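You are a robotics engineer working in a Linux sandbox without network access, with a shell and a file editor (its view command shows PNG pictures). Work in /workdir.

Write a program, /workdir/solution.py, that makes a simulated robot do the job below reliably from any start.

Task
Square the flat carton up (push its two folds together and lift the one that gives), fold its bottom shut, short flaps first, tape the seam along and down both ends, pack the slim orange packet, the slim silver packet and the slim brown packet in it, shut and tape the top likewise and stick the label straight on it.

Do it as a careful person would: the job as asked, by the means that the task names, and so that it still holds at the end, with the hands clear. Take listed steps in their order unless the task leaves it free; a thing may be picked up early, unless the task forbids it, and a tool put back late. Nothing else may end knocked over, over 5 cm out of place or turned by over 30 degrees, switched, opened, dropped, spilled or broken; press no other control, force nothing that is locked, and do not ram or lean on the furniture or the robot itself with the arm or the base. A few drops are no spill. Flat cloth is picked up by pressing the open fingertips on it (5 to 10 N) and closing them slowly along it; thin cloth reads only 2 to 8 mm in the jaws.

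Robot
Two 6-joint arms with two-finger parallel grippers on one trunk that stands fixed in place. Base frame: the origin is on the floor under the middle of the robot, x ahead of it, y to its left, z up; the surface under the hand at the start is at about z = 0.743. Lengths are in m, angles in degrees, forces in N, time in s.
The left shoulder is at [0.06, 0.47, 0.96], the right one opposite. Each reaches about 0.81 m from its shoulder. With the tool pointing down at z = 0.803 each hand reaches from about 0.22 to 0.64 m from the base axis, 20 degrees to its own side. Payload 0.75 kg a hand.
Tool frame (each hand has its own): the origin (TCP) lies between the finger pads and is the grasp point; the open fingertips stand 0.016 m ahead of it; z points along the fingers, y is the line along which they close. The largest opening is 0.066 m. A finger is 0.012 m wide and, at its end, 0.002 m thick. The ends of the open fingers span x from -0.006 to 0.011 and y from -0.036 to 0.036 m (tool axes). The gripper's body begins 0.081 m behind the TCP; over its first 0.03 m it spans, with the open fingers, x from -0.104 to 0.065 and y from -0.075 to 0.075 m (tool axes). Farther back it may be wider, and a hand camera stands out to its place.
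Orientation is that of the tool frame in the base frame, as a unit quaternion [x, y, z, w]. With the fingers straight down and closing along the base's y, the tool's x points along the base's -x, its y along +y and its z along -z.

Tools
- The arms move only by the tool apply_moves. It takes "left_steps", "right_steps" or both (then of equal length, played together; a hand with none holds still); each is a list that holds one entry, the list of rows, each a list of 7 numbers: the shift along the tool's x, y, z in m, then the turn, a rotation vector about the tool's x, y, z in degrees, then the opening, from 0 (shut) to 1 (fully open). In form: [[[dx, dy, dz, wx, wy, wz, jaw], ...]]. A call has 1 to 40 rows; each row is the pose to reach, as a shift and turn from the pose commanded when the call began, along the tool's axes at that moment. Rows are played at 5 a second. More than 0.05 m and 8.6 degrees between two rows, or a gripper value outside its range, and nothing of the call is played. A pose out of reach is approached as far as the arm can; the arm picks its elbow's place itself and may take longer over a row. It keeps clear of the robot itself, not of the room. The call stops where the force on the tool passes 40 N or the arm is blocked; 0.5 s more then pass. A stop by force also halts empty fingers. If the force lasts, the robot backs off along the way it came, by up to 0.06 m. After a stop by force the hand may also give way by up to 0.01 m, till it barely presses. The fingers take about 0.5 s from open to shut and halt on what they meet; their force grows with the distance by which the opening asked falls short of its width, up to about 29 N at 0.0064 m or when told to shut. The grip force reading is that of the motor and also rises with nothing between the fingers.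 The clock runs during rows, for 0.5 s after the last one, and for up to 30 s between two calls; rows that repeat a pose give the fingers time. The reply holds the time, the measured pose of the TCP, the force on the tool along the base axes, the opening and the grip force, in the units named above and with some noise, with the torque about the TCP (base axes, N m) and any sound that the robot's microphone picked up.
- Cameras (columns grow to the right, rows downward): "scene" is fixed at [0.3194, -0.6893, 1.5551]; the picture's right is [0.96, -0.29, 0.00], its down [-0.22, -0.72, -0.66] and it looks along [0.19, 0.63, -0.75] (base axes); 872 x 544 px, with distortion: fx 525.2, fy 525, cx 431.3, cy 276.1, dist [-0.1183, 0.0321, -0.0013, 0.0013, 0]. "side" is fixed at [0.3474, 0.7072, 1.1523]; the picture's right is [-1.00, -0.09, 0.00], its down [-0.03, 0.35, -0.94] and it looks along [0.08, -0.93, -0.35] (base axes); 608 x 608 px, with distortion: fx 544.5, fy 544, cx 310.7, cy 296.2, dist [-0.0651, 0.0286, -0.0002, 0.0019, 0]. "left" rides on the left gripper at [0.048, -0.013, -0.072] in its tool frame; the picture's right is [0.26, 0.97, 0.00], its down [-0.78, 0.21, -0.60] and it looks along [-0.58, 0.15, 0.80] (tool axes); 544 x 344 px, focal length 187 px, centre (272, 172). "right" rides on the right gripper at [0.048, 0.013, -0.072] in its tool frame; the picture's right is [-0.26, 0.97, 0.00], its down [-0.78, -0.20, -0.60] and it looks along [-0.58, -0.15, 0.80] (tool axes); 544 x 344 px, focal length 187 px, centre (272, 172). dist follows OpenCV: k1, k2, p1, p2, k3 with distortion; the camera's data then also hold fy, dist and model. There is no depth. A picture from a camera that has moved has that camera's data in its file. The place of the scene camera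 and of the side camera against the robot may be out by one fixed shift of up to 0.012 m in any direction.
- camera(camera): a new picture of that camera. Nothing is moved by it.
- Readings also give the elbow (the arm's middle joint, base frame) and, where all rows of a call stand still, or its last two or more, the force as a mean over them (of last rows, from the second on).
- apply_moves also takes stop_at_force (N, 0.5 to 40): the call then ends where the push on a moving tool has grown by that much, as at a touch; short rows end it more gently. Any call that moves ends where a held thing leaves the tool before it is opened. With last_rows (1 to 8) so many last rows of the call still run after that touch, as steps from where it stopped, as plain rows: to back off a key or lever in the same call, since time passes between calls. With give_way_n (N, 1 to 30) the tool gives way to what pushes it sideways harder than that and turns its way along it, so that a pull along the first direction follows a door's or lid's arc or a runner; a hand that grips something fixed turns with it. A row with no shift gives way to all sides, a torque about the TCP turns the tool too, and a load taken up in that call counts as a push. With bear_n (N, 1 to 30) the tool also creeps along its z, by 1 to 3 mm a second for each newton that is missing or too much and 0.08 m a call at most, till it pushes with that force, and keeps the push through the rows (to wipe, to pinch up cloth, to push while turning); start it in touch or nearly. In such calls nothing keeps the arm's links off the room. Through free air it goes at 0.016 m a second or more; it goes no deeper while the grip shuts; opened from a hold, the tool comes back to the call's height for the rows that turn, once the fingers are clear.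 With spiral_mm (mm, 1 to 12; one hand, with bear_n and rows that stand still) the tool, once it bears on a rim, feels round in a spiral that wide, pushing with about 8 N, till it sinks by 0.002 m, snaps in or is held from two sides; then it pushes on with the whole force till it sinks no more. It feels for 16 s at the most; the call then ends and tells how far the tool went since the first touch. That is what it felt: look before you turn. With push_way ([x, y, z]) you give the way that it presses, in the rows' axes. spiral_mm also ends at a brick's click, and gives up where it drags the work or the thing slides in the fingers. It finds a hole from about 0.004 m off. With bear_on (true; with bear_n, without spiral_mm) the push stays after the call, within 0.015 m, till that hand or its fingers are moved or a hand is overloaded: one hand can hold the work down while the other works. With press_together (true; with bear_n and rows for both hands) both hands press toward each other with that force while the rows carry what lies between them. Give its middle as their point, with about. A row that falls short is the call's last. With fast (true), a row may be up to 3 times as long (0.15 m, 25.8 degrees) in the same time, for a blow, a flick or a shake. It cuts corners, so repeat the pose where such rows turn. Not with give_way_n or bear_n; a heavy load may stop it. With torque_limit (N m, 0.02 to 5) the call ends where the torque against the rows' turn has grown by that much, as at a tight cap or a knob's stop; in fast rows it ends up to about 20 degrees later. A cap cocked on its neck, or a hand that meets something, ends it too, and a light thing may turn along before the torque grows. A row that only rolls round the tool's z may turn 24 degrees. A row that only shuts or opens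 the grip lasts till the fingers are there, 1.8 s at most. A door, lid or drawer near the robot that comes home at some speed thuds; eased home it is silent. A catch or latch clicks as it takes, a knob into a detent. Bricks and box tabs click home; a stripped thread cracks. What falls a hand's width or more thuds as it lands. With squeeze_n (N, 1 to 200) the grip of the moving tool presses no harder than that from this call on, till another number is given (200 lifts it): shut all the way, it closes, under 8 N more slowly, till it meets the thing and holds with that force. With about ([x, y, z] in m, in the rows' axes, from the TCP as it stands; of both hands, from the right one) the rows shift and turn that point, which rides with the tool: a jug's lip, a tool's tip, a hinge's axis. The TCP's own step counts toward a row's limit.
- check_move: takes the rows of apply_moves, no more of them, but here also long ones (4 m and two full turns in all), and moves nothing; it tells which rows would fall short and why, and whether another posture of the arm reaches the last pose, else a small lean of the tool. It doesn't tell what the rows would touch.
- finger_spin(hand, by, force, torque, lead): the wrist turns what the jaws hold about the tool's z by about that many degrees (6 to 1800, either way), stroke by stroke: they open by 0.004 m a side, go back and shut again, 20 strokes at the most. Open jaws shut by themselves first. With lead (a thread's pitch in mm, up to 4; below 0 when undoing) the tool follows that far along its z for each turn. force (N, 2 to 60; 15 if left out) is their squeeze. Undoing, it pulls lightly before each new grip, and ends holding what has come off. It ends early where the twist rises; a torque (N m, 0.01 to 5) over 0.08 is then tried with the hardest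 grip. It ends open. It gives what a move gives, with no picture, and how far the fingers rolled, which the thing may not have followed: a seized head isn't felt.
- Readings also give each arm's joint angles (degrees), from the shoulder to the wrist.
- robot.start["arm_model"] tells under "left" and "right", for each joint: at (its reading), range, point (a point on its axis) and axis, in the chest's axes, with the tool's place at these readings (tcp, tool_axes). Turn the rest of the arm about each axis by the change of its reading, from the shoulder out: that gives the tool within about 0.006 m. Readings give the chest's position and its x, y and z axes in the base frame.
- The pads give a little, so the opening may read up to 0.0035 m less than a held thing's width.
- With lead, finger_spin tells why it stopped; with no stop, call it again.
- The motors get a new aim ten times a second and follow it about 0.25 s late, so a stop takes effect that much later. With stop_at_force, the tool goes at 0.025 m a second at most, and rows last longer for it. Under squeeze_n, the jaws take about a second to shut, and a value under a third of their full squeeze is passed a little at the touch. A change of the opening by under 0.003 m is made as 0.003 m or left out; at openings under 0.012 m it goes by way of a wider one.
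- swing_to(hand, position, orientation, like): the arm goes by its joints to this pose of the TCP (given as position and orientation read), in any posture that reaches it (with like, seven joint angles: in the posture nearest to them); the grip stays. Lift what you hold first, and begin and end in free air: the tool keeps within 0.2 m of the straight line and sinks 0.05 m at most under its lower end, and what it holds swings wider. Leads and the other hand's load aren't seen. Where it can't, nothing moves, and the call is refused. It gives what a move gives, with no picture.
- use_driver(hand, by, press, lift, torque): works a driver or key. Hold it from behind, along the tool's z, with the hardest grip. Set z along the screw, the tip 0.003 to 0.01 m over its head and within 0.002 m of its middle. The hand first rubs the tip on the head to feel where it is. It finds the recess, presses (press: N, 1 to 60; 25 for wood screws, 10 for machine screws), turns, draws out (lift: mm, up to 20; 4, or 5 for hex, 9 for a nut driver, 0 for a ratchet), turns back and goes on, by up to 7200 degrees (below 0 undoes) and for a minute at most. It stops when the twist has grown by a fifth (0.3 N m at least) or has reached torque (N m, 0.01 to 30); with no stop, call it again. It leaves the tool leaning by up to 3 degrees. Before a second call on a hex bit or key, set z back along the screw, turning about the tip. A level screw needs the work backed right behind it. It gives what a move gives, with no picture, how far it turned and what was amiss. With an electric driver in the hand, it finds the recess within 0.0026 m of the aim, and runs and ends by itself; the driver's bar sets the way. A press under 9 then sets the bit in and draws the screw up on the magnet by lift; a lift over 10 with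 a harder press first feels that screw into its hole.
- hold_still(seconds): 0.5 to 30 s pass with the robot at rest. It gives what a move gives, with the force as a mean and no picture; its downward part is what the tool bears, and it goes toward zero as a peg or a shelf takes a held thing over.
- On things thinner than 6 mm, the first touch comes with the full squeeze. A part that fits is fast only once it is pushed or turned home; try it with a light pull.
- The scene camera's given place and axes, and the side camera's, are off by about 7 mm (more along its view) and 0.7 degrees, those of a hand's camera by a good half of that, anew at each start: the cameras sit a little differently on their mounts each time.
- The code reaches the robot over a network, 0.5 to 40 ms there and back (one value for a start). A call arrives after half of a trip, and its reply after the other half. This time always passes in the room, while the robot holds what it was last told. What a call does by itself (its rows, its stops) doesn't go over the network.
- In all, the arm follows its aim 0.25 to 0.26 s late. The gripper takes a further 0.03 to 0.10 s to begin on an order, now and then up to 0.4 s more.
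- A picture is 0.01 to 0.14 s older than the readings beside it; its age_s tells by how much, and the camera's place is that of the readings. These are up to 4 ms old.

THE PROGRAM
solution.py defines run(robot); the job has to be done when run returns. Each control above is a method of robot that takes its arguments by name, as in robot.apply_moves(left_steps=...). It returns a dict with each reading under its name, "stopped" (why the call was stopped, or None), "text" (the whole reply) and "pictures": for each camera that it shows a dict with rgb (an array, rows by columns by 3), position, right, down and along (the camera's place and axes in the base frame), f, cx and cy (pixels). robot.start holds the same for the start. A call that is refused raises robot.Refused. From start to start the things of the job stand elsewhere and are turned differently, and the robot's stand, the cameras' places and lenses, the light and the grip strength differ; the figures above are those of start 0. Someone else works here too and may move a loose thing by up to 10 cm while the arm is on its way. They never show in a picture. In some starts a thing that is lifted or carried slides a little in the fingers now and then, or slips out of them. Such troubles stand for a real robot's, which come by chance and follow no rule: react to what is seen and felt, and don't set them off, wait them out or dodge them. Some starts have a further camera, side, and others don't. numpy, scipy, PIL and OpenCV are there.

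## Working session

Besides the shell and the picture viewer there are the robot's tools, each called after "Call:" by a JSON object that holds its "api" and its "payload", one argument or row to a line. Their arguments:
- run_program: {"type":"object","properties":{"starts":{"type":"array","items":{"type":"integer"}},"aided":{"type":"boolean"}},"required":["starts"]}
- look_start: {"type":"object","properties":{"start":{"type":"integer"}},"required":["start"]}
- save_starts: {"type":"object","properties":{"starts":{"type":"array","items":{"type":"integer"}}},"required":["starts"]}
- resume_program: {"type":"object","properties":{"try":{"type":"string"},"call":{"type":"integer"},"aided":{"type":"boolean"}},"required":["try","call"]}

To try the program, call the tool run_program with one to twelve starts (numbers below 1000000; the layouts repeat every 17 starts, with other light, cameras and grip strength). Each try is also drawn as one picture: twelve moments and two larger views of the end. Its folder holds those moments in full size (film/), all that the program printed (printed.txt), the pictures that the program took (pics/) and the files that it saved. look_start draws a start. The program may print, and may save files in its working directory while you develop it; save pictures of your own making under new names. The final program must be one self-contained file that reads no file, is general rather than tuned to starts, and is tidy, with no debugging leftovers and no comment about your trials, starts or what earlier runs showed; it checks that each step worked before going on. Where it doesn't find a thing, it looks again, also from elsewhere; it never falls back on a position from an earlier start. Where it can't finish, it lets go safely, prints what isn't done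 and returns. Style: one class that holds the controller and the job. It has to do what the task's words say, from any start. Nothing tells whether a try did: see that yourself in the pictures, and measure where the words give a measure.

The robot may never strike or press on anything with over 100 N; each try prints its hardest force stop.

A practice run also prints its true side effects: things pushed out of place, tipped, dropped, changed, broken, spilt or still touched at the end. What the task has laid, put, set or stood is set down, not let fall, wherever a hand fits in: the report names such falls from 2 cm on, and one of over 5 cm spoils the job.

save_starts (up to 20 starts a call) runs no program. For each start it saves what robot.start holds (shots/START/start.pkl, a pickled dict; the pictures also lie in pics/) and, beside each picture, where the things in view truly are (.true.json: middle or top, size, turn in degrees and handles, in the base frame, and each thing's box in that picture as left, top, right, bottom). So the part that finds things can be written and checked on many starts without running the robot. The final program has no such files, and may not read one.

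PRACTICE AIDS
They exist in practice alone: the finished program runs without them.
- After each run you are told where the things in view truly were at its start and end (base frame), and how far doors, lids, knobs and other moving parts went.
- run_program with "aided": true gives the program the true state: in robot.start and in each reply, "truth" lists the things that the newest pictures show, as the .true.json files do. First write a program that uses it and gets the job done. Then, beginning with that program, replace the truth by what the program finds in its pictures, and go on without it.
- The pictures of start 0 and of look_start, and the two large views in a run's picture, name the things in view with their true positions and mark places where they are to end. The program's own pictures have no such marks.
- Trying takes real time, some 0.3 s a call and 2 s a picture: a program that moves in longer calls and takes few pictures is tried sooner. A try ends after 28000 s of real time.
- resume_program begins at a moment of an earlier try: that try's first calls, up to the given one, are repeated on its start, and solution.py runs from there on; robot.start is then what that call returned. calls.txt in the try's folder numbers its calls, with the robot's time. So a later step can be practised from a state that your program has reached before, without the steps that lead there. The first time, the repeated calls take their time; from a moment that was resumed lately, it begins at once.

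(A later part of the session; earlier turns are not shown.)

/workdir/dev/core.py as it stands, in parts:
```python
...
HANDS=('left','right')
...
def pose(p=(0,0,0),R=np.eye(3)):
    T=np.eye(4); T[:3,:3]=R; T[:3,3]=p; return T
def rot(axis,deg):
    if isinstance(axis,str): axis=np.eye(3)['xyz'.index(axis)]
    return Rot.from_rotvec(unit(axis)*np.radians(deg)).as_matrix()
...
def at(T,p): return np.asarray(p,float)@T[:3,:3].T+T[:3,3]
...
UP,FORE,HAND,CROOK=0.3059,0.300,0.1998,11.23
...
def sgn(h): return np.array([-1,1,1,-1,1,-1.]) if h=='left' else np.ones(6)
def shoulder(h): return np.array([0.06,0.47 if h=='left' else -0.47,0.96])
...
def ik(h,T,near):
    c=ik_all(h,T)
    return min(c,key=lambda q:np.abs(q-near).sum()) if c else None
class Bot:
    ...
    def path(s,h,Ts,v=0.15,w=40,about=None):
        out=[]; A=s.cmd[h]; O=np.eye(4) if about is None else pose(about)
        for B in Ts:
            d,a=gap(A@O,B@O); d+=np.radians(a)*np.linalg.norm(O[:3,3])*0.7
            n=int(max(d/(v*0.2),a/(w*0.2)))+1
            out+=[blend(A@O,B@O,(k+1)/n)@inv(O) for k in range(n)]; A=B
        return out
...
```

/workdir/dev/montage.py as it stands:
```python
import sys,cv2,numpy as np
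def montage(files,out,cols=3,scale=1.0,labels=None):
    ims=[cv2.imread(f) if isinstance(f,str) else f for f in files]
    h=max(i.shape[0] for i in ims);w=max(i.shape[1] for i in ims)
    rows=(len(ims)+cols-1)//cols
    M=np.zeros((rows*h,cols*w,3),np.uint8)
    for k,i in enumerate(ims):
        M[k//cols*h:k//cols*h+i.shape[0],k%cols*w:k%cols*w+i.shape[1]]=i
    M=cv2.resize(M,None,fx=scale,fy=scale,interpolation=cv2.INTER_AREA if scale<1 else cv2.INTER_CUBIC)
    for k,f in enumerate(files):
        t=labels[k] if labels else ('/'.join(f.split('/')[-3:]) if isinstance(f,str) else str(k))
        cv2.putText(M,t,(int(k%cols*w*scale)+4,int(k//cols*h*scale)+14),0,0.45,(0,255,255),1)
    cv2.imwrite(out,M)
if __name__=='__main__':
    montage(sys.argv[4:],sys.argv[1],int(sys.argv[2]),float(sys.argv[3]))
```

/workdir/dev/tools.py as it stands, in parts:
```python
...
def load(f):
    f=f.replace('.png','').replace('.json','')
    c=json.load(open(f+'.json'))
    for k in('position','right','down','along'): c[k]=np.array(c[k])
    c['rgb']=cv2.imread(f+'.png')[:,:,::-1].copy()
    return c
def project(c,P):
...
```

Call:
{"api": "run_program", "payload": {
  "starts": [10,7,15],
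  "aided": true
}}

```text
start 10: the program ran to its end; ended at 257 s after 266 calls; force stops 0; side effects: none; picture: runs/006_start10/film.png
truly, at the start (base frame, m): flat carton middle [0.413, 0.0, 0.746], turned -82.0 degrees; slim orange packet middle [0.299, 0.311, 0.756], turned 91.0 degrees; flat carton inside top [0.369, -0.006, 0.833], turned -82.0 degrees; slim silver packet middle [0.405, 0.243, 0.756], turned -92.0 degrees; slim brown packet middle [0.491, 0.248, 0.756], turned -85.0 degrees; label middle [0.588, 0.278, 0.82], turned -69.0 degrees; flat carton left bottom flap middle [0.319, 0.022, 0.753], turned to 0.0 degrees (shut 90.0, open 0.0); flat carton front bottom flap middle [0.32, -0.013, 0.746], turned to 0.0 degrees (shut 90.0, open 0.0); flat carton left wall middle [0.408, 0.035, 0.753], turned to 2.0 degrees (shut 90.0, open 0.0); flat carton back bottom flap middle [0.344, -0.181, 0.756], turned to 0.0 degrees (shut 90.0, open 0.0); flat carton back wall middle [0.437, -0.168, 0.756], turned to 178.0 degrees (shut 90.0, open 0.0); flat carton left top flap middle [0.497, 0.047, 0.753], turned to 0.0 degrees (shut 90.0, open 0.0); flat carton front top flap middle [0.506, 0.013, 0.746], turned to 0.0 degrees (shut 90.0, open 0.0); flat carton right bottom flap middle [0.352, -0.215, 0.749], turned to -0.0 degrees (shut 90.0, open 0.0); flat carton right wall middle [0.441, -0.203, 0.749], turned to 2.0 degrees (shut 90.0, open 0.0); flat carton back top flap middle [0.529, -0.155, 0.756], turned to 0.0 degrees (shut 90.0, open 0.0)
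truly, at the end (base frame, m): flat carton middle [0.413, 0.0, 0.746], turned -82.0 degrees; slim orange packet middle [0.299, 0.311, 0.756], turned 91.0 degrees; flat carton inside top [0.369, -0.006, 0.833], turned -82.0 degrees; slim silver packet middle [0.405, 0.243, 0.756], turned -92.0 degrees; slim brown packet middle [0.491, 0.248, 0.756], turned -85.0 degrees; label middle [0.588, 0.278, 0.82], turned -69.0 degrees; flat carton left wall middle [0.408, 0.035, 0.753], turned to 2.0 degrees (shut 90.0, open 0.0); flat carton front bottom flap middle [0.32, -0.013, 0.746], turned to 0.0 degrees (shut 90.0, open 0.0); flat carton left bottom flap middle [0.319, 0.022, 0.753], turned to 0.0 degrees (shut 90.0, open 0.0); flat carton back wall middle [0.437, -0.168, 0.756], turned to 178.0 degrees (shut 90.0, open 0.0); flat carton back bottom flap middle [0.344, -0.181, 0.756], turned to 0.0 degrees (shut 90.0, open 0.0); flat carton front top flap middle [0.506, 0.013, 0.746], turned to 0.0 degrees (shut 90.0, open 0.0); flat carton left top flap middle [0.497, 0.047, 0.753], turned to 0.0 degrees (shut 90.0, open 0.0); flat carton right wall middle [0.441, -0.203, 0.749], turned to 2.0 degrees (shut 90.0, open 0.0); flat carton right bottom flap middle [0.352, -0.215, 0.749], turned to -0.0 degrees (shut 90.0, open 0.0); flat carton back top flap middle [0.529, -0.155, 0.756], turned to 0.0 degrees (shut 90.0, open 0.0)
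truly, parts that move: flat carton left bottom flap turns from 90 (shut) to 0 (open) degrees: 0 at the start, 0 to 0 on the way, 0 at the end; flat carton front bottom flap turns from 90 (shut) to 0 (open) degrees: 0 at the start, 0 to 0 on the way, 0 at the end; flat carton left wall turns from 90 (shut) to 0 (open) degrees: 2 at the start, 2 to 2 on the way, 2 at the end; flat carton back bottom flap turns from 90 (shut) to 0 (open) degrees: 0 at the start, 0 to 0 on the way, 0 at the end; flat carton back wall turns from 90 (shut) to 0 (open) degrees: 178 at the start, 178 to 178 on the way, 178 at the end; flat carton left top flap turns from 90 (shut) to 0 (open) degrees: 0 at the start, 0 to 0 on the way, 0 at the end; flat carton front top flap turns from 90 (shut) to 0 (open) degrees: 0 at the start, 0 to 0 on the way, 0 at the end; flat carton right bottom flap turns from 90 (shut) to 0 (open) degrees: -0 at the start, -0 to -0 on the way, -0 at the end

start 7: the program ran to its end; ended at 267 s after 266 calls; force stops 0; side effects: none; picture: runs/006_start7/film.png
truly, at the start (base frame, m): flat carton middle [0.422, 0.0, 0.732], turned -101.0 degrees; slim orange packet middle [0.269, 0.298, 0.742], turned 94.0 degrees; flat carton inside top [0.378, 0.008, 0.819], turned -101.0 degrees; slim silver packet middle [0.362, 0.264, 0.742], turned 89.0 degrees; slim brown packet middle [0.45, 0.232, 0.742], turned -87.0 degrees; label middle [0.56, 0.212, 0.805], turned -107.0 degrees; flat carton front bottom flap middle [0.33, 0.018, 0.732], turned to 0.0 degrees (shut 90.0, open 0.0); flat carton left bottom flap middle [0.341, 0.052, 0.739], turned to 0.0 degrees (shut 90.0, open 0.0); flat carton back bottom flap middle [0.297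, -0.149, 0.742], turned to 0.0 degrees (shut 90.0, open 0.0); flat carton left wall middle [0.429, 0.034, 0.739], turned to 2.0 degrees (shut 90.0, open 0.0); flat carton back wall middle [0.389, -0.167, 0.742], turned to 178.0 degrees (shut 90.0, open 0.0); flat carton right bottom flap middle [0.294, -0.184, 0.735], turned to -0.0 degrees (shut 90.0, open 0.0); flat carton right wall middle [0.382, -0.202, 0.735], turned to 2.0 degrees (shut 90.0, open 0.0); label feeder middle [0.585, 0.205, 0.768], turned -107.0 degrees; flat carton front top flap middle [0.514, -0.018, 0.732], turned to 0.0 degrees (shut 90.0, open 0.0); flat carton left top flap middle [0.517, 0.017, 0.739], turned to 0.0 degrees (shut 90.0, open 0.0)
truly, at the end (base frame, m): flat carton middle [0.422, 0.0, 0.732], turned -101.0 degrees; slim orange packet middle [0.269, 0.298, 0.742], turned 94.0 degrees; flat carton inside top [0.378, 0.008, 0.819], turned -101.0 degrees; slim silver packet middle [0.362, 0.264, 0.742], turned 89.0 degrees; slim brown packet middle [0.45, 0.232, 0.742], turned -87.0 degrees; label middle [0.56, 0.212, 0.805], turned -107.0 degrees; flat carton back wall middle [0.389, -0.167, 0.742], turned to 178.0 degrees (shut 90.0, open 0.0); flat carton right wall middle [0.382, -0.202, 0.735], turned to 2.0 degrees (shut 90.0, open 0.0); flat carton back bottom flap middle [0.297, -0.149, 0.742], turned to 0.0 degrees (shut 90.0, open 0.0); flat carton right bottom flap middle [0.294, -0.184, 0.735], turned to -0.0 degrees (shut 90.0, open 0.0); flat carton back top flap middle [0.481, -0.185, 0.742], turned to 0.0 degrees (shut 90.0, open 0.0); flat carton right top flap middle [0.47, -0.219, 0.735], turned to -0.0 degrees (shut 90.0, open 0.0); flat carton front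 bottom flap middle [0.33, 0.018, 0.732], turned to 0.0 degrees (shut 90.0, open 0.0); flat carton left wall middle [0.429, 0.034, 0.739], turned to 2.0 degrees (shut 90.0, open 0.0); flat carton front top flap middle [0.514, -0.018, 0.732], turned to 0.0 degrees (shut 90.0, open 0.0); flat carton left bottom flap middle [0.341, 0.052, 0.739], turned to 0.0 degrees (shut 90.0, open 0.0)
truly, parts that move: flat carton front bottom flap turns from 90 (shut) to 0 (open) degrees: 0 at the start, 0 to 0 on the way, 0 at the end; flat carton left bottom flap turns from 90 (shut) to 0 (open) degrees: 0 at the start, 0 to 0 on the way, 0 at the end; flat carton back bottom flap turns from 90 (shut) to 0 (open) degrees: 0 at the start, 0 to 0 on the way, 0 at the end; flat carton left wall turns from 90 (shut) to 0 (open) degrees: 2 at the start, 2 to 2 on the way, 2 at the end; flat carton back wall turns from 90 (shut) to 0 (open) degrees: 178 at the start, 178 to 178 on the way, 178 at the end; flat carton right bottom flap turns from 90 (shut) to 0 (open) degrees: -0 at the start, -0 to -0 on the way, -0 at the end; flat carton right wall turns from 90 (shut) to 0 (open) degrees: 2 at the start, 2 to 2 on the way, 2 at the end; flat carton front top flap turns from 90 (shut) to 0 (open) degrees: 0 at the start, 0 to 0 on the way, 0 at the end

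start 15: the program ran to its end; ended at 263 s after 266 calls; force stops 0; side effects: none; picture: runs/006_start15/film.png
truly, at the start (base frame, m): flat carton middle [0.436, -0.034, 0.733], turned -89.0 degrees; slim orange packet middle [0.339, 0.336, 0.742], turned 85.0 degrees; flat carton inside top [0.392, -0.034, 0.819], turned -89.0 degrees; slim silver packet middle [0.407, 0.246, 0.742], turned -99.0 degrees; slim brown packet middle [0.504, 0.266, 0.742], turned -106.0 degrees; label middle [0.631, 0.202, 0.806], turned -108.0 degrees; flat carton left bottom flap middle [0.346, 0.0, 0.74], turned to 0.0 degrees (shut 90.0, open 0.0); flat carton front bottom flap middle [0.343, -0.035, 0.733], turned to 0.0 degrees (shut 90.0, open 0.0); flat carton left wall middle [0.436, 0.001, 0.74], turned to 2.0 degrees (shut 90.0, open 0.0); flat carton back bottom flap middle [0.345, -0.205, 0.743], turned to 0.0 degrees (shut 90.0, open 0.0); flat carton right bottom flap middle [0.349, -0.24, 0.736], turned to -0.0 degrees (shut 90.0, open 0.0); flat carton left top flap middle [0.526, 0.002, 0.74], turned to 0.0 degrees (shut 90.0, open 0.0); flat carton back wall middle [0.438, -0.204, 0.743], turned to 178.0 degrees (shut 90.0, open 0.0); flat carton front top flap middle [0.53, -0.033, 0.733], turned to 0.0 degrees (shut 90.0, open 0.0); flat carton right wall middle [0.439, -0.239, 0.736], turned to 2.0 degrees (shut 90.0, open 0.0); flat carton back top flap middle [0.532, -0.203, 0.743], turned to 0.0 degrees (shut 90.0, open 0.0)
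truly, at the end (base frame, m): flat carton middle [0.436, -0.034, 0.733], turned -89.0 degrees; slim orange packet middle [0.339, 0.336, 0.742], turned 85.0 degrees; flat carton inside top [0.392, -0.034, 0.819], turned -89.0 degrees; slim silver packet middle [0.407, 0.246, 0.742], turned -99.0 degrees; slim brown packet middle [0.504, 0.266, 0.742], turned -106.0 degrees; label middle [0.631, 0.202, 0.806], turned -108.0 degrees; flat carton front bottom flap middle [0.343, -0.035, 0.733], turned to 0.0 degrees (shut 90.0, open 0.0); flat carton left bottom flap middle [0.346, 0.0, 0.74], turned to 0.0 degrees (shut 90.0, open 0.0); flat carton back bottom flap middle [0.345, -0.205, 0.743], turned to 0.0 degrees (shut 90.0, open 0.0); flat carton left wall middle [0.436, 0.001, 0.74], turned to 2.0 degrees (shut 90.0, open 0.0); flat carton back wall middle [0.438, -0.204, 0.743], turned to 178.0 degrees (shut 90.0, open 0.0); flat carton right bottom flap middle [0.349, -0.24, 0.736], turned to -0.0 degrees (shut 90.0, open 0.0); flat carton right wall middle [0.439, -0.239, 0.736], turned to 2.0 degrees (shut 90.0, open 0.0); flat carton front top flap middle [0.53, -0.033, 0.733], turned to 0.0 degrees (shut 90.0, open 0.0); flat carton left top flap middle [0.526, 0.002, 0.74], turned to 0.0 degrees (shut 90.0, open 0.0); flat carton back top flap middle [0.532, -0.203, 0.743], turned to 0.0 degrees (shut 90.0, open 0.0)
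truly, parts that move: flat carton left bottom flap turns from 90 (shut) to 0 (open) degrees: 0 at the start, 0 to 0 on the way, 0 at the end; flat carton front bottom flap turns from 90 (shut) to 0 (open) degrees: 0 at the start, 0 to 0 on the way, 0 at the end; flat carton left wall turns from 90 (shut) to 0 (open) degrees: 2 at the start, 2 to 2 on the way, 2 at the end; flat carton back bottom flap turns from 90 (shut) to 0 (open) degrees: 0 at the start, 0 to 0 on the way, 0 at the end; flat carton right bottom flap turns from 90 (shut) to 0 (open) degrees: -0 at the start, -0 to -0 on the way, -0 at the end; flat carton left top flap turns from 90 (shut) to 0 (open) degrees: 0 at the start, 0 to 0 on the way, 0 at the end; flat carton back wall turns from 90 (shut) to 0 (open) degrees: 178 at the start, 178 to 178 on the way, 178 at the end; flat carton front top flap turns from 90 (shut) to 0 (open) degrees: 0 at the start, 0 to 0 on the way, 0 at the end
```

```bash
cd /workdir; ls runs; cat runs/00[678]*/out.txt | cut -c1-220 | sort | uniq -c | sort -rn | head -20
```

```text
002_start0
003_start10
004_start10
005_start10
006_start10
006_start15
006_start7
      1 CHECKPOINT 266  t 266.7
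      1 CHECKPOINT 266  t 263.1
      1 CHECKPOINT 266  t 257.4
```

```bash
cd /workdir; cat > dev/fit_servo.py <<'E'
import sys,glob; sys.path.insert(0,'/workdir/dev')
from core import *
def frames(h,q):
    q=np.asarray(q)*sgn(h); S=shoulder(h)
    R1=rot('z',q[0]); e=S+R1@rot('y',q[1]+CROOK)[:,2]*UP
    R3=R1@rot('y',q[1]+q[2]); w=e+R3[:,2]*FORE
    R4=R3@rot('z',q[3]); R6=R4@rot('y',q[4])@rot('z',q[5])
    ax=np.array([[0,0,1],R1[:,1],R1[:,1],R3[:,2],R4[:,1],R6[:,2]])*sgn(h)[:,None]
    return np.array([S,S,e,w,w,w]),ax,R6
def grav(h,q):
    P,ax,R=frames(h,q); g=np.array([0,0,-1.])
    arms=[(P[2]-P[1],2),(P[3]-P[2],3),(R[:,2]*0.2,5),(-R[:,0]*0.1,6)]
    return np.array([[ax[j]@np.cross(a,g) if j<n else 0 for a,n in arms] for j in range(6)])
if __name__=='__main__':
  for run in sorted(glob.glob('/workdir/runs/006*')):
    log=pickle.load(open(run+'/log.pkl','rb'))
    for h in HANDS:
        E=[];G=[];S=[];prev=None
        for n,cmd,r in log:
            q=np.delete(r[h+'_joint angles'],2); qc=ik(h,cmd[h],q)
            if prev is not None and qc is not None and np.abs(q-prev).max()>1 and np.abs(q-prev).max()<15:
                E.append(q-qc);G.append(grav(h,q));S.append(q-prev)
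            prev=q
        E,G,S=map(np.array,(E,G,S)); print(run[-7:],h,len(E))
        for j in range(6):
            m=np.abs(S[:,j])>0.3
            A=np.c_[G[m,j],np.sign(S[m,j]),np.ones(m.sum())]
            x=np.linalg.lstsq(A,E[m,j],rcond=1e-6)[0]
            print('  ',j,x.round(2),'rms',(A@x-E[m,j]).std().round(2),'raw',E[m,j].std().round(2))
E
python3 dev/fit_servo.py; python3 dev/montage.py v/a.png 5 0.55 $(ls runs/006_start7/p*.png | sed -n '1~2p' | head -20)
```

```text
start10 left 65
   0 [ 0.    0.    0.    0.   -0.25  0.01] rms 0.1 raw 0.27
   1 [ 3.84  3.48  3.12  1.34 -0.65 -0.73] rms 0.16 raw 0.76
   2 [ 0.    0.85  0.2  -0.53 -0.48  0.4 ] rms 0.23 raw 0.54
   3 [ 0.   -0.    2.2   0.79 -0.29 -0.01] rms 0.23 raw 0.41
   4 [ 0.    0.    1.71  1.34 -0.21 -0.  ] rms 0.21 raw 0.34
   5 [ 0.    0.    0.   -1.87 -0.26 -0.05] rms 0.24 raw 0.37
start10 right 66
   0 [ 0.    0.   -0.    0.   -0.23  0.02] rms 0.1 raw 0.25
   1 [ 3.31  1.21  0.47 -0.41 -0.68  0.18] rms 0.16 raw 0.76
   2 [ 0.    4.42  1.01  0.63 -0.54 -0.71] rms 0.19 raw 0.59
   3 [ 0.   -0.    2.56  1.48 -0.25 -0.01] rms 0.2 raw 0.38
   4 [ 0.    0.    1.76  0.27 -0.15  0.05] rms 0.19 raw 0.25
   5 [ 0.    0.   -0.   -1.6  -0.38  0.03] rms 0.21 raw 0.44
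start15 left 66
   0 [ 0.    0.    0.    0.   -0.16  0.  ] rms 0.12 raw 0.2
   1 [ 3.68  2.37  2.29  0.55 -0.73 -0.33] rms 0.17 raw 0.78
   2 [ 0.    2.32  0.51 -1.01 -0.45 -0.08] rms 0.28 raw 0.56
   3 [ 0.    0.    2.97  1.86 -0.23 -0.01] rms 0.17 raw 0.38
   4 [ 0.   -0.    1.31  1.84 -0.16 -0.07] rms 0.22 raw 0.3
   5 [ 0.   -0.    0.   -1.31 -0.38  0.01] rms 0.25 raw 0.45
start15 right 67
   0 [ 0.   -0.    0.    0.   -0.25 -0.03] rms 0.11 raw 0.27
   1 [ 3.18  1.27 -0.39 -0.47 -0.65  0.24] rms 0.19 raw 0.77
   2 [ 0.    2.07  1.38 -0.09 -0.47 -0.06] rms 0.18 raw 0.5
   3 [ 0.    0.    2.68  1.26 -0.23 -0.01] rms 0.19 raw 0.38
   4 [ 0.    0.    0.87 -0.06 -0.19  0.06] rms 0.17 raw 0.26
   5 [ 0.    0.   -0.    0.08 -0.35 -0.08] rms 0.23 raw 0.42
_start7 left 66
   0 [ 0.    0.   -0.    0.   -0.13 -0.02] rms 0.1 raw 0.17
   1 [ 3.66  3.01  1.76  0.5  -0.77 -0.47] rms 0.17 raw 0.79
   2 [ 0.   -0.58 -0.17  0.11 -0.38  0.72] rms 0.32 raw 0.5
   3 [ 0.    0.    2.11  1.4  -0.22 -0.01] rms 0.15 raw 0.33
   4 [ 0.   -0.    1.96  0.38 -0.19 -0.  ] rms 0.2 raw 0.3
   5 [ 0.   -0.   -0.    0.17 -0.35 -0.08] rms 0.17 raw 0.39
_start7 right 66
   0 [ 0.   -0.   -0.    0.   -0.18  0.01] rms 0.12 raw 0.22
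   1 [ 2.73 -0.29  1.46  0.74 -0.59  0.62] rms 0.18 raw 0.68
   2 [ 0.    0.57  0.31  0.79 -0.46  0.36] rms 0.23 raw 0.52
   3 [ 0.    0.    2.8   0.99 -0.23 -0.03] rms 0.22 raw 0.38
   4 [ 0.   -0.    1.66 -0.11 -0.19  0.06] rms 0.16 raw 0.27
   5 [ 0.    0.    0.   -0.36 -0.41  0.  ] rms 0.23 raw 0.47
```

View /workdir/v/a.png

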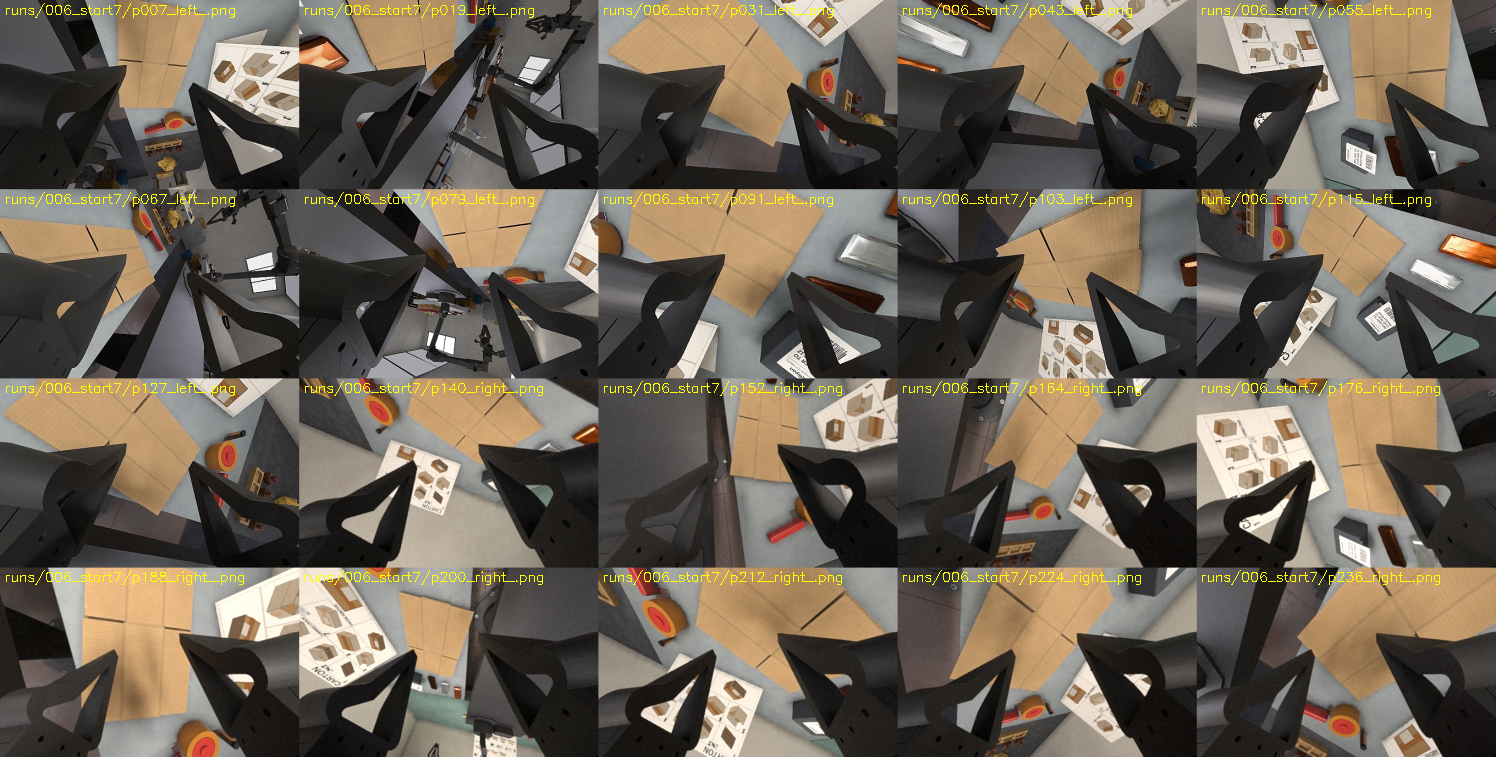

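```bash
cd /workdir; cat > dev/fit_cam.py <<'E'
import sys,glob; sys.path.insert(0,'/workdir/dev')
from core import *; from tools import *; from montage import montage
from scipy.optimize import least_squares
from scipy.ndimage import map_coordinates
def flat_truth(T):
    # least squares pose of the flat carton from all parts
    loc={'flat carton':(0,0),'flat carton left wall':(-0.035,0),'flat carton back wall':(0.17,0),'flat carton right wall':(0.205,0)}
    for n,a,b in(('left',-0.035,0.090),('front',0,0.0935),('back',0.17,0.0935),('right',0.205,0.090)):
        loc[f'flat carton {n} bottom flap']=(a,-b); loc[f'flat carton {n} top flap']=(a,b)
    A=np.array([complex(*loc[k]) for k in loc if k in T]); B=np.array([complex(*T[k]['centre'][:2]) for k in loc if k in T])
    r=np.sum((B-B.mean())*np.conj(A-A.mean())); r/=abs(r); t=B.mean()-r*A.mean()
    return pose([t.real,t.imag,(T['flat carton']['foot_top_z'][0]+T['flat carton']['centre'][2]-0.0018+T['flat carton']['foot_top_z'][1]-0.0035)/3],rot('z',np.degrees(np.angle(r))))
def outline():
    zt=lambda a:np.interp(a,[-0.12,0.05],[0.007,0.013])
    H=0.1355
    E=[]
    for sg in(-1,1):
        for a in np.arange(-0.11,0.28,0.008):
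            if abs(a-0.05)>0.008: E.append(((a,sg*(H if a>0.05 else H-0.0035),zt(a)),(0,sg,0)))
        for b in np.arange(0.06,0.13,0.006):
            E.append(((-0.1165,sg*b,0.007),(-1,0,0))); E.append(((0.2865,sg*b,0.013),(1,0,0)))
    return np.array([e[0] for e in E]),np.array([e[1] for e in E],float)
def campose(c): return pose(c['position'],Rot.from_matrix(np.stack([c['right'],c['down'],c['along']],1)).as_matrix())
def withpose(c,C):
    d=dict(c); d['position']=C[:3,3]; d['right'],d['down'],d['along']=C[:3,:3].T; return d
if __name__=='__main__':
    ims=[]
    for f in sorted(glob.glob('/workdir/runs/006_start7/p*.png'))[4::8]:
        c=load(f); F=flat_truth(c['truth']); P,N=outline()
        im=c['rgb'][:,:,::-1].copy()
        for u in project(c,at(F,P)): cv2.circle(im,tuple(int(x) for x in u),1,(255,0,0),-1)
        ims.append(im)
    montage(ims,'/workdir/v/a.png',3,1.0)
E
python3 dev/fit_cam.py
```

```text
(no output)
```

View /workdir/v/a.png

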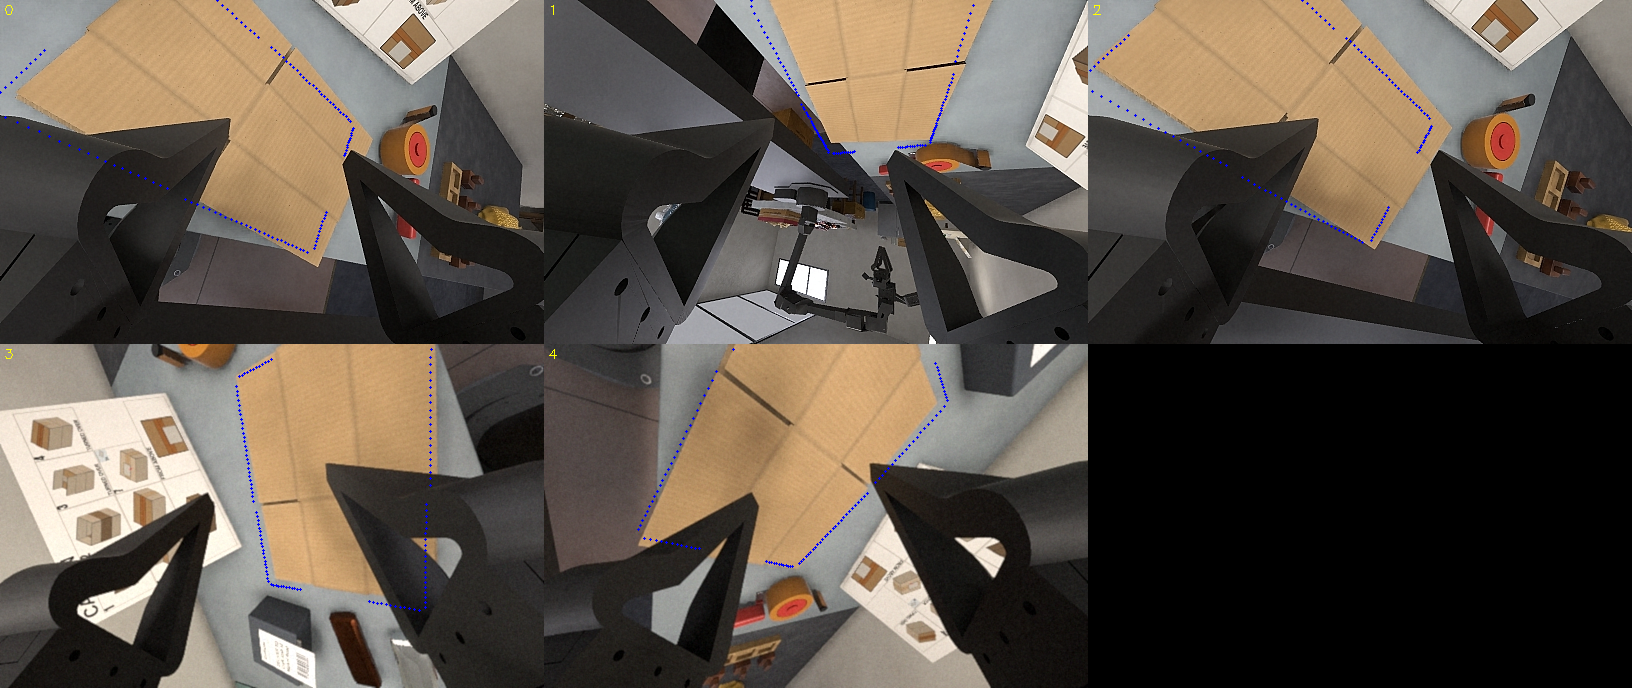

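```bash
cd /workdir; cat > dev/fit_cam2.py <<'E'
from fit_cam import *
def tanmap(c,F):
    f=cv2.GaussianBlur(c['rgb'].astype(np.float32),(0,0),0.7)
    g=np.array([(a,b,0.01) for a in np.arange(-0.08,0.26,0.02) for b in np.arange(-0.1,0.11,0.02)])
    uv=project(c,at(F,g)).astype(int); ok=(uv[:,0]>0)&(uv[:,0]<544)&(uv[:,1]>0)&(uv[:,1]<344); uv=uv[ok]
    col=f[uv[:,1],uv[:,0]]; col=np.median(col[col[:,0]-col[:,2]>40],0)
    return np.linalg.norm((f-col)*[1,1,1.5],axis=2)
def fitpic(c,mask):
    F=flat_truth(c['truth']); P,N=outline(); W=at(F,P); W2=at(F,P+N*0.002); Tn=at(F,P+np.cross(N,[0,0,1])*0.002)
    D=tanmap(c,F); C0=campose(c); x=np.zeros(6)
    f=c['rgb'].astype(np.float32); E=f[...,0]-f[...,2]*0.8
    cam=lambda x:withpose(c,C0@pose(x[:3],Rot.from_rotvec(x[3:]).as_matrix()))
    for rng in(30,20,12,6,4,3):
        k=cam(x); uv=project(k,W); t=project(k,Tn)-uv; n=np.c_[t[:,1],-t[:,0]]; n/=np.linalg.norm(n,axis=1)[:,None]+1e-9
        n*=np.sign(np.sum(n*(project(k,W2)-uv),1))[:,None]
        s=np.arange(-rng-3,rng+3.1,0.5); X=uv[:,None]+s[None,:,None]*n[:,None]-0.5
        g=lambda A,cv:map_coordinates(A,[X[...,1],X[...,0]],order=1,cval=cv)
        d=g(D,0); m=g(mask,1); e=g(E,0)
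        sc=(e[:,4:-8]-e[:,8:-4])*(d[:,:-12]<40)*(d[:,12:]>45)*(m[:,12:]<0.1)*(m[:,:-12]<0.1)
        i=sc.argmax(1); r=np.arange(len(i)); ok=(sc[r,i]>15)&(i>0)&(i<sc.shape[1]-1)
        i=np.clip(i,1,sc.shape[1]-2); gr=e[:,4:-8]-e[:,8:-4]; a,b,cc=gr[r,i-1],gr[r,i],gr[r,i+1]
        off=s[6:-6][i]+0.5*np.clip(0.5*(a-cc)/(a-2*b+cc-1e-9),-1,1)
        tgt=(uv+off[:,None]*n)[ok]; nn=n[ok]; WW=W[ok]
        res=lambda x:np.r_[np.sum((project(cam(x),WW)-tgt)*nn,1),x[:3]/0.02,x[3:]/0.08]
        sol=least_squares(res,x,loss='soft_l1' if rng>10 else 'cauchy',f_scale=max(rng/8,0.7),x_scale=0.01); x=sol.x
    return x,np.linalg.inv(sol.jac.T@sol.jac),np.median(np.abs(sol.fun[:-6])),(WW,tgt,nn,P[ok],N[ok])
if __name__=='__main__':
  out={}
  for run in sorted(glob.glob('/workdir/runs/006*')):
    for h in HANDS:
        cs=[load(f) for f in sorted(glob.glob(run+f'/p*{h}*.png'))]
        mx=np.percentile([c['rgb'].max(2) for c in cs],80,axis=0)
        mask=cv2.dilate(cv2.morphologyEx((mx<105).astype(np.uint8),cv2.MORPH_OPEN,np.ones((3,3))),np.ones((5,5))).astype(np.float32)
        for c in cs:
            x,cov,med,obs=fitpic(c,mask); Tr=np.array(c['tcp'][h]); C0=campose(c)
            D=inv(Tr)@C0@pose(x[:3],Rot.from_rotvec(x[3:]).as_matrix())@inv(C0)@Tr
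            out.setdefault((run,h),[]).append(dict(x=x,cov=cov,med=med,obs=obs,T=Tr,C=C0,q=np.array(c['q'][h]),f=c['f']))
            if run.endswith('7') and np.degrees(np.sqrt(np.diag(cov)[3:].max()))<1.0: print(h[0],np.array(c['q'][h]).round(0),(D[:3,3]*1000).round(0),Rot.from_matrix(D[:3,:3]).as_rotvec(degrees=True).round(1),'sd',np.degrees(np.sqrt(np.diag(cov)[3:].max())).round(1),med.round(2),len(obs[0]))
  pickle.dump(out,open('/workdir/dev/camfits.pkl','wb'))
E
cd dev; python3 fit_cam2.py
```

```text
l [ 58.  31.  48.  -9.  94. -54.] [11. -6.  7.] [ 3.7 -3.2 -2.9] sd 0.4 0.12 105
l [ 30.  38.  72.  56.  78. -15.] [ -8. -11. -14.] [ 4.2 -1.  -3.7] sd 0.3 0.15 118
l [ 78.  36.  77. -55.  56. -63.] [  5. -28.  14.] [ 3.3 -2.5 -4.8] sd 0.2 0.09 81
l [ 70.   8.  99. -40.  50. -83.] [  2. -24.  10.] [ 2.6 -2.9 -5.4] sd 0.3 0.13 120
l [ 34.  43.  64.  49.  82. -20.] [ -5.  -8. -13.] [ 4.1 -1.2 -3.9] sd 0.3 0.14 109
l [ 73.  37.  78. -31.  61. -88.] [  3. -24.  11.] [ 2.1 -3.3 -4.7] sd 0.4 0.11 48
l [ 39.   6. 126. 112.  38.  82.] [  9. -24.  -6.] [-0.2  2.4 -6. ] sd 0.3 0.14 112
l [ 66.  27.  97. -39.  43. -18.] [ 14. -10.   8.] [ 2.9  0.8 -5.8] sd 0.6 0.08 92
l [  31.   33.   60.   30.   92. -104.] [-4. -6. -5.] [ 0.1 -4.  -3.4] sd 0.4 0.12 104
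l [ 50.  37.  56.  14.  86. -46.] [ 6. -4. -3.] [ 3.6 -2.4 -3.5] sd 0.3 0.14 105
l [39. 47. 53. 22. 84. 32.] [-5. -5. -6.] [ 2.9  2.5 -3.9] sd 0.9 0.08 60
l [32. 16. 80. 36. 83.  1.] [-8. -3. -7.] [ 4.4  0.7 -3.7] sd 0.5 0.14 121
l [ 46.  20. 105.  38.  44. -38.] [-7. -6. -2.] [ 1.9 -1.3 -6.2] sd 0.4 0.1 80
l [  81.   54.   44.  -41.   84. -102.] [ -4. -20.  14.] [ 1.7 -4.1 -3.3] sd 0.7 0.13 55
l [36. 18. 71. 28. 82. 36.] [-9. -3. -4.] [ 3.1  2.8 -3.8] sd 0.4 0.15 119
l [ 78.  56.  31. -41.  81. -86.] [  2. -21.  16.] [ 2.6 -3.9 -3.3] sd 0.3 0.14 79
l [61. 37. 42.  2. 95. 34.] [-4. -2.  1.] [ 2.   2.9 -3.3] sd 0.5 0.09 90
r [ 34. -18. 137.  51.  43.  77.] [4. 4. 5.] [-1.2 -1.8  2.5] sd 0.6 0.17 84
r [ 12. -39. 146.  52.  60.  62.] [-8. -3.  1.] [-1.3 -1.1  2.3] sd 0.4 0.24 117
r [  76.   14.  105.  -57.   61. -103.] [ 1. -4. -6.] [1.  1.3 1.9] sd 0.3 0.1 101
r [ 75. -18. 156. -86.  48. -74.] [-2. -6. -6.] [1.3 0.6 1.7] sd 0.2 0.19 129
r [ 45.  10. 116.  26.  22. 100.] [ 6. -5. -0.] [-2.9 -1.3  0.9] sd 1.0 0.19 74
r [ 61. -15. 112. -33.  58. -66.] [1. 4. 0.] [ 1.6 -0.3  2.3] sd 0.7 0.17 93
r [ 41. -32. 122.  -2.  76. -65.] [-2.  1.  1.] [1.7 0.7 2.6] sd 0.5 0.22 120
r [ 30.   8. 103.  43.  68.  -5.] [-1. -2. -1.] [ 0.9 -0.7  2.8] sd 0.4 0.23 112
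r [ 64.  21.  93. -20.  52. 119.] [ 2.  5. -7.] [-1.4  0.5  1.9] sd 0.5 0.09 85
r [41. 25. 82. 15. 82. 74.] [0. 2. 0.] [-1.2 -1.7  2.5] sd 0.6 0.11 57
r [ 74.  41.  62. -34. 103.  16.] [-1.  2. -5.] [ 0.5 -1.6  2.6] sd 0.4 0.09 88
r [ 51.  -6. 104.   7.  76.  78.] [-3.  3. -4.] [-1.4 -0.7  2.3] sd 0.5 0.1 67
r [30. 22. 89. 33. 73. 38.] [-1. -3. -0.] [-0.5 -1.6  2.5] sd 0.5 0.14 86
r [ 64.  11.  97. -15.  75.  51.] [-1.  6. -4.] [-0.3 -1.7  2.5] sd 0.4 0.12 85
r [ 30.   9. 110.  56.  49.  21.] [-2. -1. -1.] [ 0.5 -1.2  2.6] sd 0.4 0.16 121
```

```bash
cd /workdir/dev; cat > fit_cam3.py <<'E'
from fit_cam import *; from fit_servo import grav,frames
D=pickle.load(open('camfits.pkl','rb'))
def design(h,o):
    P,ax,R=frames(h,o['q']); C=o['C']; Rc=C[:3,:3]
    J=np.array([np.r_[Rc.T@np.cross(ax[j],C[:3,3]-P[j]),Rc.T@ax[j]] for j in range(6)]).T*np.pi/180
    tau=grav(h,o['q'])@np.array([2.0,1.25,0.4,0.12])*9.81
    return J,tau
for model in sys.argv[1:]:
  print('=====',model)
  for (run,h),O in D.items():
    O=[o for o in O if o['med']<0.35 and len(o['obs'][0])>45]
    A=[];B=[];W=[]
    for o in O:
        J,tau=design(h,o); cols=[J,np.diag([.001]*3+[np.pi/180]*3)]; pri=[5]*6+[3]*3+[0.4]*3
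        if 'f' in model: cols.append(J*tau); pri+=[0.5,0.5,0.5,3,3,3]
        if 'b' in model: cols.append(J*np.tanh(tau/0.03)); pri+=[1]*6
        Rc=o['C'][:3,:3]
        if 'w' in model: cols.append(np.r_[Rc.T*0.001,np.zeros((3,3))]); pri+=[15]*3
        A.append(np.hstack(cols)); B.append(o['x']); W.append(np.linalg.cholesky(np.linalg.inv(o['cov']+np.diag([.0005]*3+[0.002]*3)**2)).T)
    w=np.ones(len(O))
    for it in range(5):
        AA=np.vstack([k*Wi@a for k,Wi,a in zip(w,W,A)]+[np.diag(1/np.array(pri))]); BB=np.r_[np.hstack([k*Wi@b for k,Wi,b in zip(w,W,B)]),np.zeros(len(pri))]
        x=np.linalg.lstsq(AA,BB,rcond=None)[0]; chi=np.array([np.linalg.norm(Wi@(a@x-b)) for Wi,a,b in zip(W,A,B)]); w=1/np.sqrt(1+(chi/2/np.median(chi))**2)
    r=np.array([a@x-b for a,b in zip(A,B)])
    print(run[-7:],h[0],len(O),'chi',np.median(chi).round(1),'res mm',(np.median(np.linalg.norm(r[:,:3],axis=1))*1000).round(1),'deg',np.degrees(np.median(np.linalg.norm(r[:,3:],axis=1))).round(2),*[x[i:i+6].round(1 if i<12 else 2) for i in range(0,len(x),6)])
E
python3 fit_cam3.py o w f b fb fbw
```

```text
===== o
start10 l 22 chi 3.1 res mm 5.8 deg 0.84 [-1.  -0.1  0.1  2.   1.3 -2.5] [-1.1  2.3 10.2  0.2  0.1  0.1]
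start10 r 21 chi 2.6 res mm 5.3 deg 0.6 [ 2.3 -0.1  0.3 -4.4 -2.7 -2.4] [-0.3  1.1 -1.3 -0.3  1.   0.7]
start15 l 21 chi 2.5 res mm 3.3 deg 0.46 [ 1.3  0.7 -0.7 -4.8  0.7  0.2] [ 0.4  1.8 -4.3  0.   0.1  0.1]
start15 r 21 chi 1.9 res mm 4.0 deg 0.6 [ 0.6  0.1  0.2 -1.4 -1.3 -3.1] [-0.6  0.3  3.6  0.2 -0.1 -0.1]
_start7 l 21 chi 3.5 res mm 5.2 deg 0.76 [-1.9 -0.3  0.5  3.6  1.1  1.7] [-8.3 -1.3  2.4 -0.4 -0.2  0. ]
_start7 r 21 chi 2.0 res mm 4.4 deg 0.56 [ 0.4  0.1  0.4 -1.1 -1.5  3.1] [ 1.   2.  -4.9  0.2  0.3  0.2]
===== w
start10 l 22 chi 2.3 res mm 3.6 deg 0.5 [-0.2 -0.4  0.2  2.   1.3 -1.8] [-0.9  1.2  9.8 -0.1 -0.1 -0. ] [ 8.    5.12 -3.07]
start10 r 21 chi 2.3 res mm 3.1 deg 0.43 [ 1.5  0.  -0.2 -4.6 -2.5 -3. ] [ 0.5  2.3 -0.8 -0.2  0.8  0.6] [-8.13  3.93 -2.75]
start15 l 21 chi 2.3 res mm 3.4 deg 0.55 [ 1.7  0.4 -0.2 -4.8  0.7  0.6] [ 0.3  2.5 -6.1 -0.1  0.1  0. ] [ 6.97 -0.28 -0.9 ]
start15 r 21 chi 1.9 res mm 4.0 deg 0.56 [ 0.4  0.5 -0.1 -1.5 -1.3 -3.2] [-0.8  0.1  4.9  0.3 -0.2 -0.1] [-2.79  1.09  2.47]
_start7 l 21 chi 2.2 res mm 3.6 deg 0.51 [-0.8 -0.6  0.9  3.8  1.1  2.6] [-8.5 -1.3  2.3 -0.3 -0.3 -0.1] [12.27  5.99 -0.54]
_start7 r 21 chi 2.1 res mm 4.5 deg 0.6 [ 0.2  0.1  0.4 -1.1 -1.5  2.9] [ 1.4  2.2 -4.2  0.2  0.2  0.2] [-2.3   1.57  0.2 ]
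===== f
start10 l 22 chi 3.1 res mm 5.5 deg 0.83 [-1.   0.2 -0.   2.   1.3 -2.5] [-1.2  2.3  9.7  0.2  0.1  0.1] [ 0.   -0.03  0.01 -0.01 -0.28 -0.76]
start10 r 21 chi 2.5 res mm 4.6 deg 0.61 [ 2.3 -0.7  0.  -4.4 -2.7 -2.4] [ 0.   0.5  0.2 -0.3  1.   0.7] [-0.    0.04  0.16  0.56 -0.15  0.15]
start15 l 21 chi 2.1 res mm 3.0 deg 0.45 [ 1.3  1.6 -1.4 -4.8  0.7  0.2] [ 0.1  1.9 -5.1 -0.   0.1  0.1] [ 0.   -0.08  0.11 -0.    0.06  0.85]
start15 r 21 chi 1.8 res mm 4.3 deg 0.67 [ 0.7 -0.1 -0.3 -1.5 -1.4 -3. ] [-0.5  0.5  3.7  0.2 -0.2 -0.1] [ 0.    0.03  0.18 -0.1  -0.3  -0.36]
_start7 l 21 chi 3.1 res mm 4.5 deg 0.65 [-1.9  0.3 -0.3  3.6  1.1  1.7] [-8.3 -1.1  0.9 -0.4 -0.2  0. ] [ 0.   -0.05  0.22 -0.22 -1.02 -2.72]
_start7 r 21 chi 2.1 res mm 4.6 deg 0.57 [ 0.5  0.1  0.3 -1.1 -1.5  3.1] [ 1.   2.  -5.   0.1  0.3  0.2] [-0.    0.    0.03 -0.03 -0.29 -0.88]
===== b
start10 l 22 chi 3.1 res mm 5.7 deg 0.85 [-1.  -0.1  0.1  2.   1.3 -2.5] [-1.1  2.2 10.3  0.2  0.1  0.1] [-0.   -0.01  0.    0.02 -0.06 -0.01]
start10 r 21 chi 3.0 res mm 5.3 deg 0.64 [ 2.3 -0.2  0.4 -4.4 -2.7 -2.4] [-0.3  0.9 -0.6 -0.3  1.   0.7] [-0.   -0.01  0.02  0.14 -0.07  0.03]
start15 l 21 chi 2.4 res mm 3.4 deg 0.47 [ 1.3  0.7 -0.7 -4.8  0.7  0.2] [ 0.3  1.8 -4.3  0.   0.1  0.1] [ 0.    0.03 -0.03  0.    0.07  0.05]
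start15 r 21 chi 1.9 res mm 4.1 deg 0.63 [ 0.7  0.2  0.2 -1.4 -1.3 -3.1] [-0.6  0.3  3.4  0.2 -0.2 -0.1] [ 0.    0.01  0.01 -0.03 -0.02 -0.01]
_start7 l 21 chi 3.3 res mm 4.7 deg 0.58 [-2.  -0.3  0.6  3.6  1.1  1.6] [-8.2 -1.3  1.7 -0.3 -0.1  0.1] [-0.   -0.01  0.02 -0.03 -0.2  -0.11]
_start7 r 21 chi 2.0 res mm 4.6 deg 0.63 [ 0.5  0.1  0.4 -1.1 -1.5  3.1] [ 1.   2.1 -5.   0.1  0.3  0.2] [-0.    0.01  0.02 -0.01 -0.07 -0.06]
===== fb
start10 l 22 chi 3.1 res mm 5.5 deg 0.83 [-1.   0.2  0.   2.   1.3 -2.5] [-1.2  2.3  9.7  0.2  0.1  0.1] [-0.   -0.03  0.01 -0.01 -0.19 -1.7 ] [ 0.    0.01  0.   -0.   -0.03  0.08]
start10 r 21 chi 2.6 res mm 4.4 deg 0.6 [ 2.3 -0.7  0.1 -4.4 -2.7 -2.3] [ 0.1  0.6  0.2 -0.3  1.   0.7] [0.   0.04 0.14 0.66 0.78 1.14] [ 0.   -0.03  0.   -0.04 -0.15 -0.07]
start15 l 21 chi 2.1 res mm 3.0 deg 0.44 [ 1.3  1.5 -1.3 -4.8  0.7  0.2] [ 0.1  1.9 -5.1 -0.   0.1  0.1] [ 0.   -0.08  0.12  0.04 -0.01  1.12] [-0.    0.06 -0.05 -0.02  0.02 -0.02]
start15 r 21 chi 1.8 res mm 4.3 deg 0.69 [ 0.7 -0.1 -0.3 -1.5 -1.4 -3. ] [-0.5  0.6  3.7  0.2 -0.2 -0.2] [-0.    0.03  0.19 -0.16 -0.19  0.56] [ 0.   -0.01 -0.01  0.02 -0.03 -0.07]
_start7 l 21 chi 2.8 res mm 4.4 deg 0.58 [-1.9  0.3 -0.1  3.6  1.1  1.7] [-8.3 -1.3  0.9 -0.3 -0.1  0. ] [-0.   -0.05  0.17 -0.22 -0.19 -2.79] [ 0.    0.01 -0.01  0.02 -0.21  0.01]
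_start7 r 21 chi 2.0 res mm 4.5 deg 0.64 [ 0.5  0.1  0.2 -1.1 -1.5  3.1] [ 1.   2.1 -4.9  0.1  0.3  0.2] [ 0.    0.    0.05 -0.01  0.    1.49] [-0.    0.    0.01 -0.   -0.08 -0.15]
===== fbw
start10 l 22 chi 2.4 res mm 3.6 deg 0.51 [-0.2 -0.2  0.   2.   1.4 -1.8] [-1.   1.2  9.7 -0.1 -0.1 -0. ] [ 0.   -0.01  0.01 -0.18  0.03  0.24] [ 0.   -0.01  0.    0.03 -0.04 -0.02] [ 7.6   5.56 -2.91]
start10 r 21 chi 1.9 res mm 3.5 deg 0.47 [ 1.5 -0.6 -0.1 -4.5 -2.5 -3. ] [ 0.4  2.6 -1.5 -0.2  0.8  0.6] [-0.    0.04  0.1   0.36 -0.37  1.66] [ 0.   -0.02 -0.01 -0.04 -0.02 -0.07] [-6.24  5.09 -3.97]
start15 l 21 chi 2.4 res mm 3.1 deg 0.52 [ 1.7  1.3 -1.1 -4.8  0.7  0.6] [ 0.4  1.8 -4.9 -0.1  0.   0. ] [-0.   -0.07  0.12  0.07  0.16  0.05] [-0.    0.05 -0.04 -0.01  0.01  0.01] [5.32 1.92 1.46]
start15 r 21 chi 1.8 res mm 4.0 deg 0.56 [ 0.5  0.3 -0.6 -1.5 -1.4 -3.2] [-0.8  0.5  4.4  0.3 -0.2 -0.1] [ 0.    0.01  0.22 -0.05 -0.12  1.11] [-0.    0.01 -0.02  0.02 -0.03 -0.09] [-2.17  1.5   1.92]
_start7 l 21 chi 1.9 res mm 3.1 deg 0.48 [-0.9 -0.5  0.4  3.7  1.1  2.6] [-8.5 -0.8  0.9 -0.3 -0.3 -0.1] [-0.   -0.01  0.15 -0.12 -0.15 -0.19] [ 0.   -0.02  0.02 -0.06 -0.09  0.01] [11.75  5.32 -2.28]
_start7 r 21 chi 1.9 res mm 4.2 deg 0.57 [ 0.2 -0.3  0.4 -1.1 -1.5  2.9] [ 1.4  2.6 -4.9  0.2  0.2  0.2] [ 0.    0.02  0.06  0.06 -0.07  1.4 ] [ 0.   -0.01  0.02  0.01 -0.06 -0.13] [-1.3   2.63 -0.63]
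```

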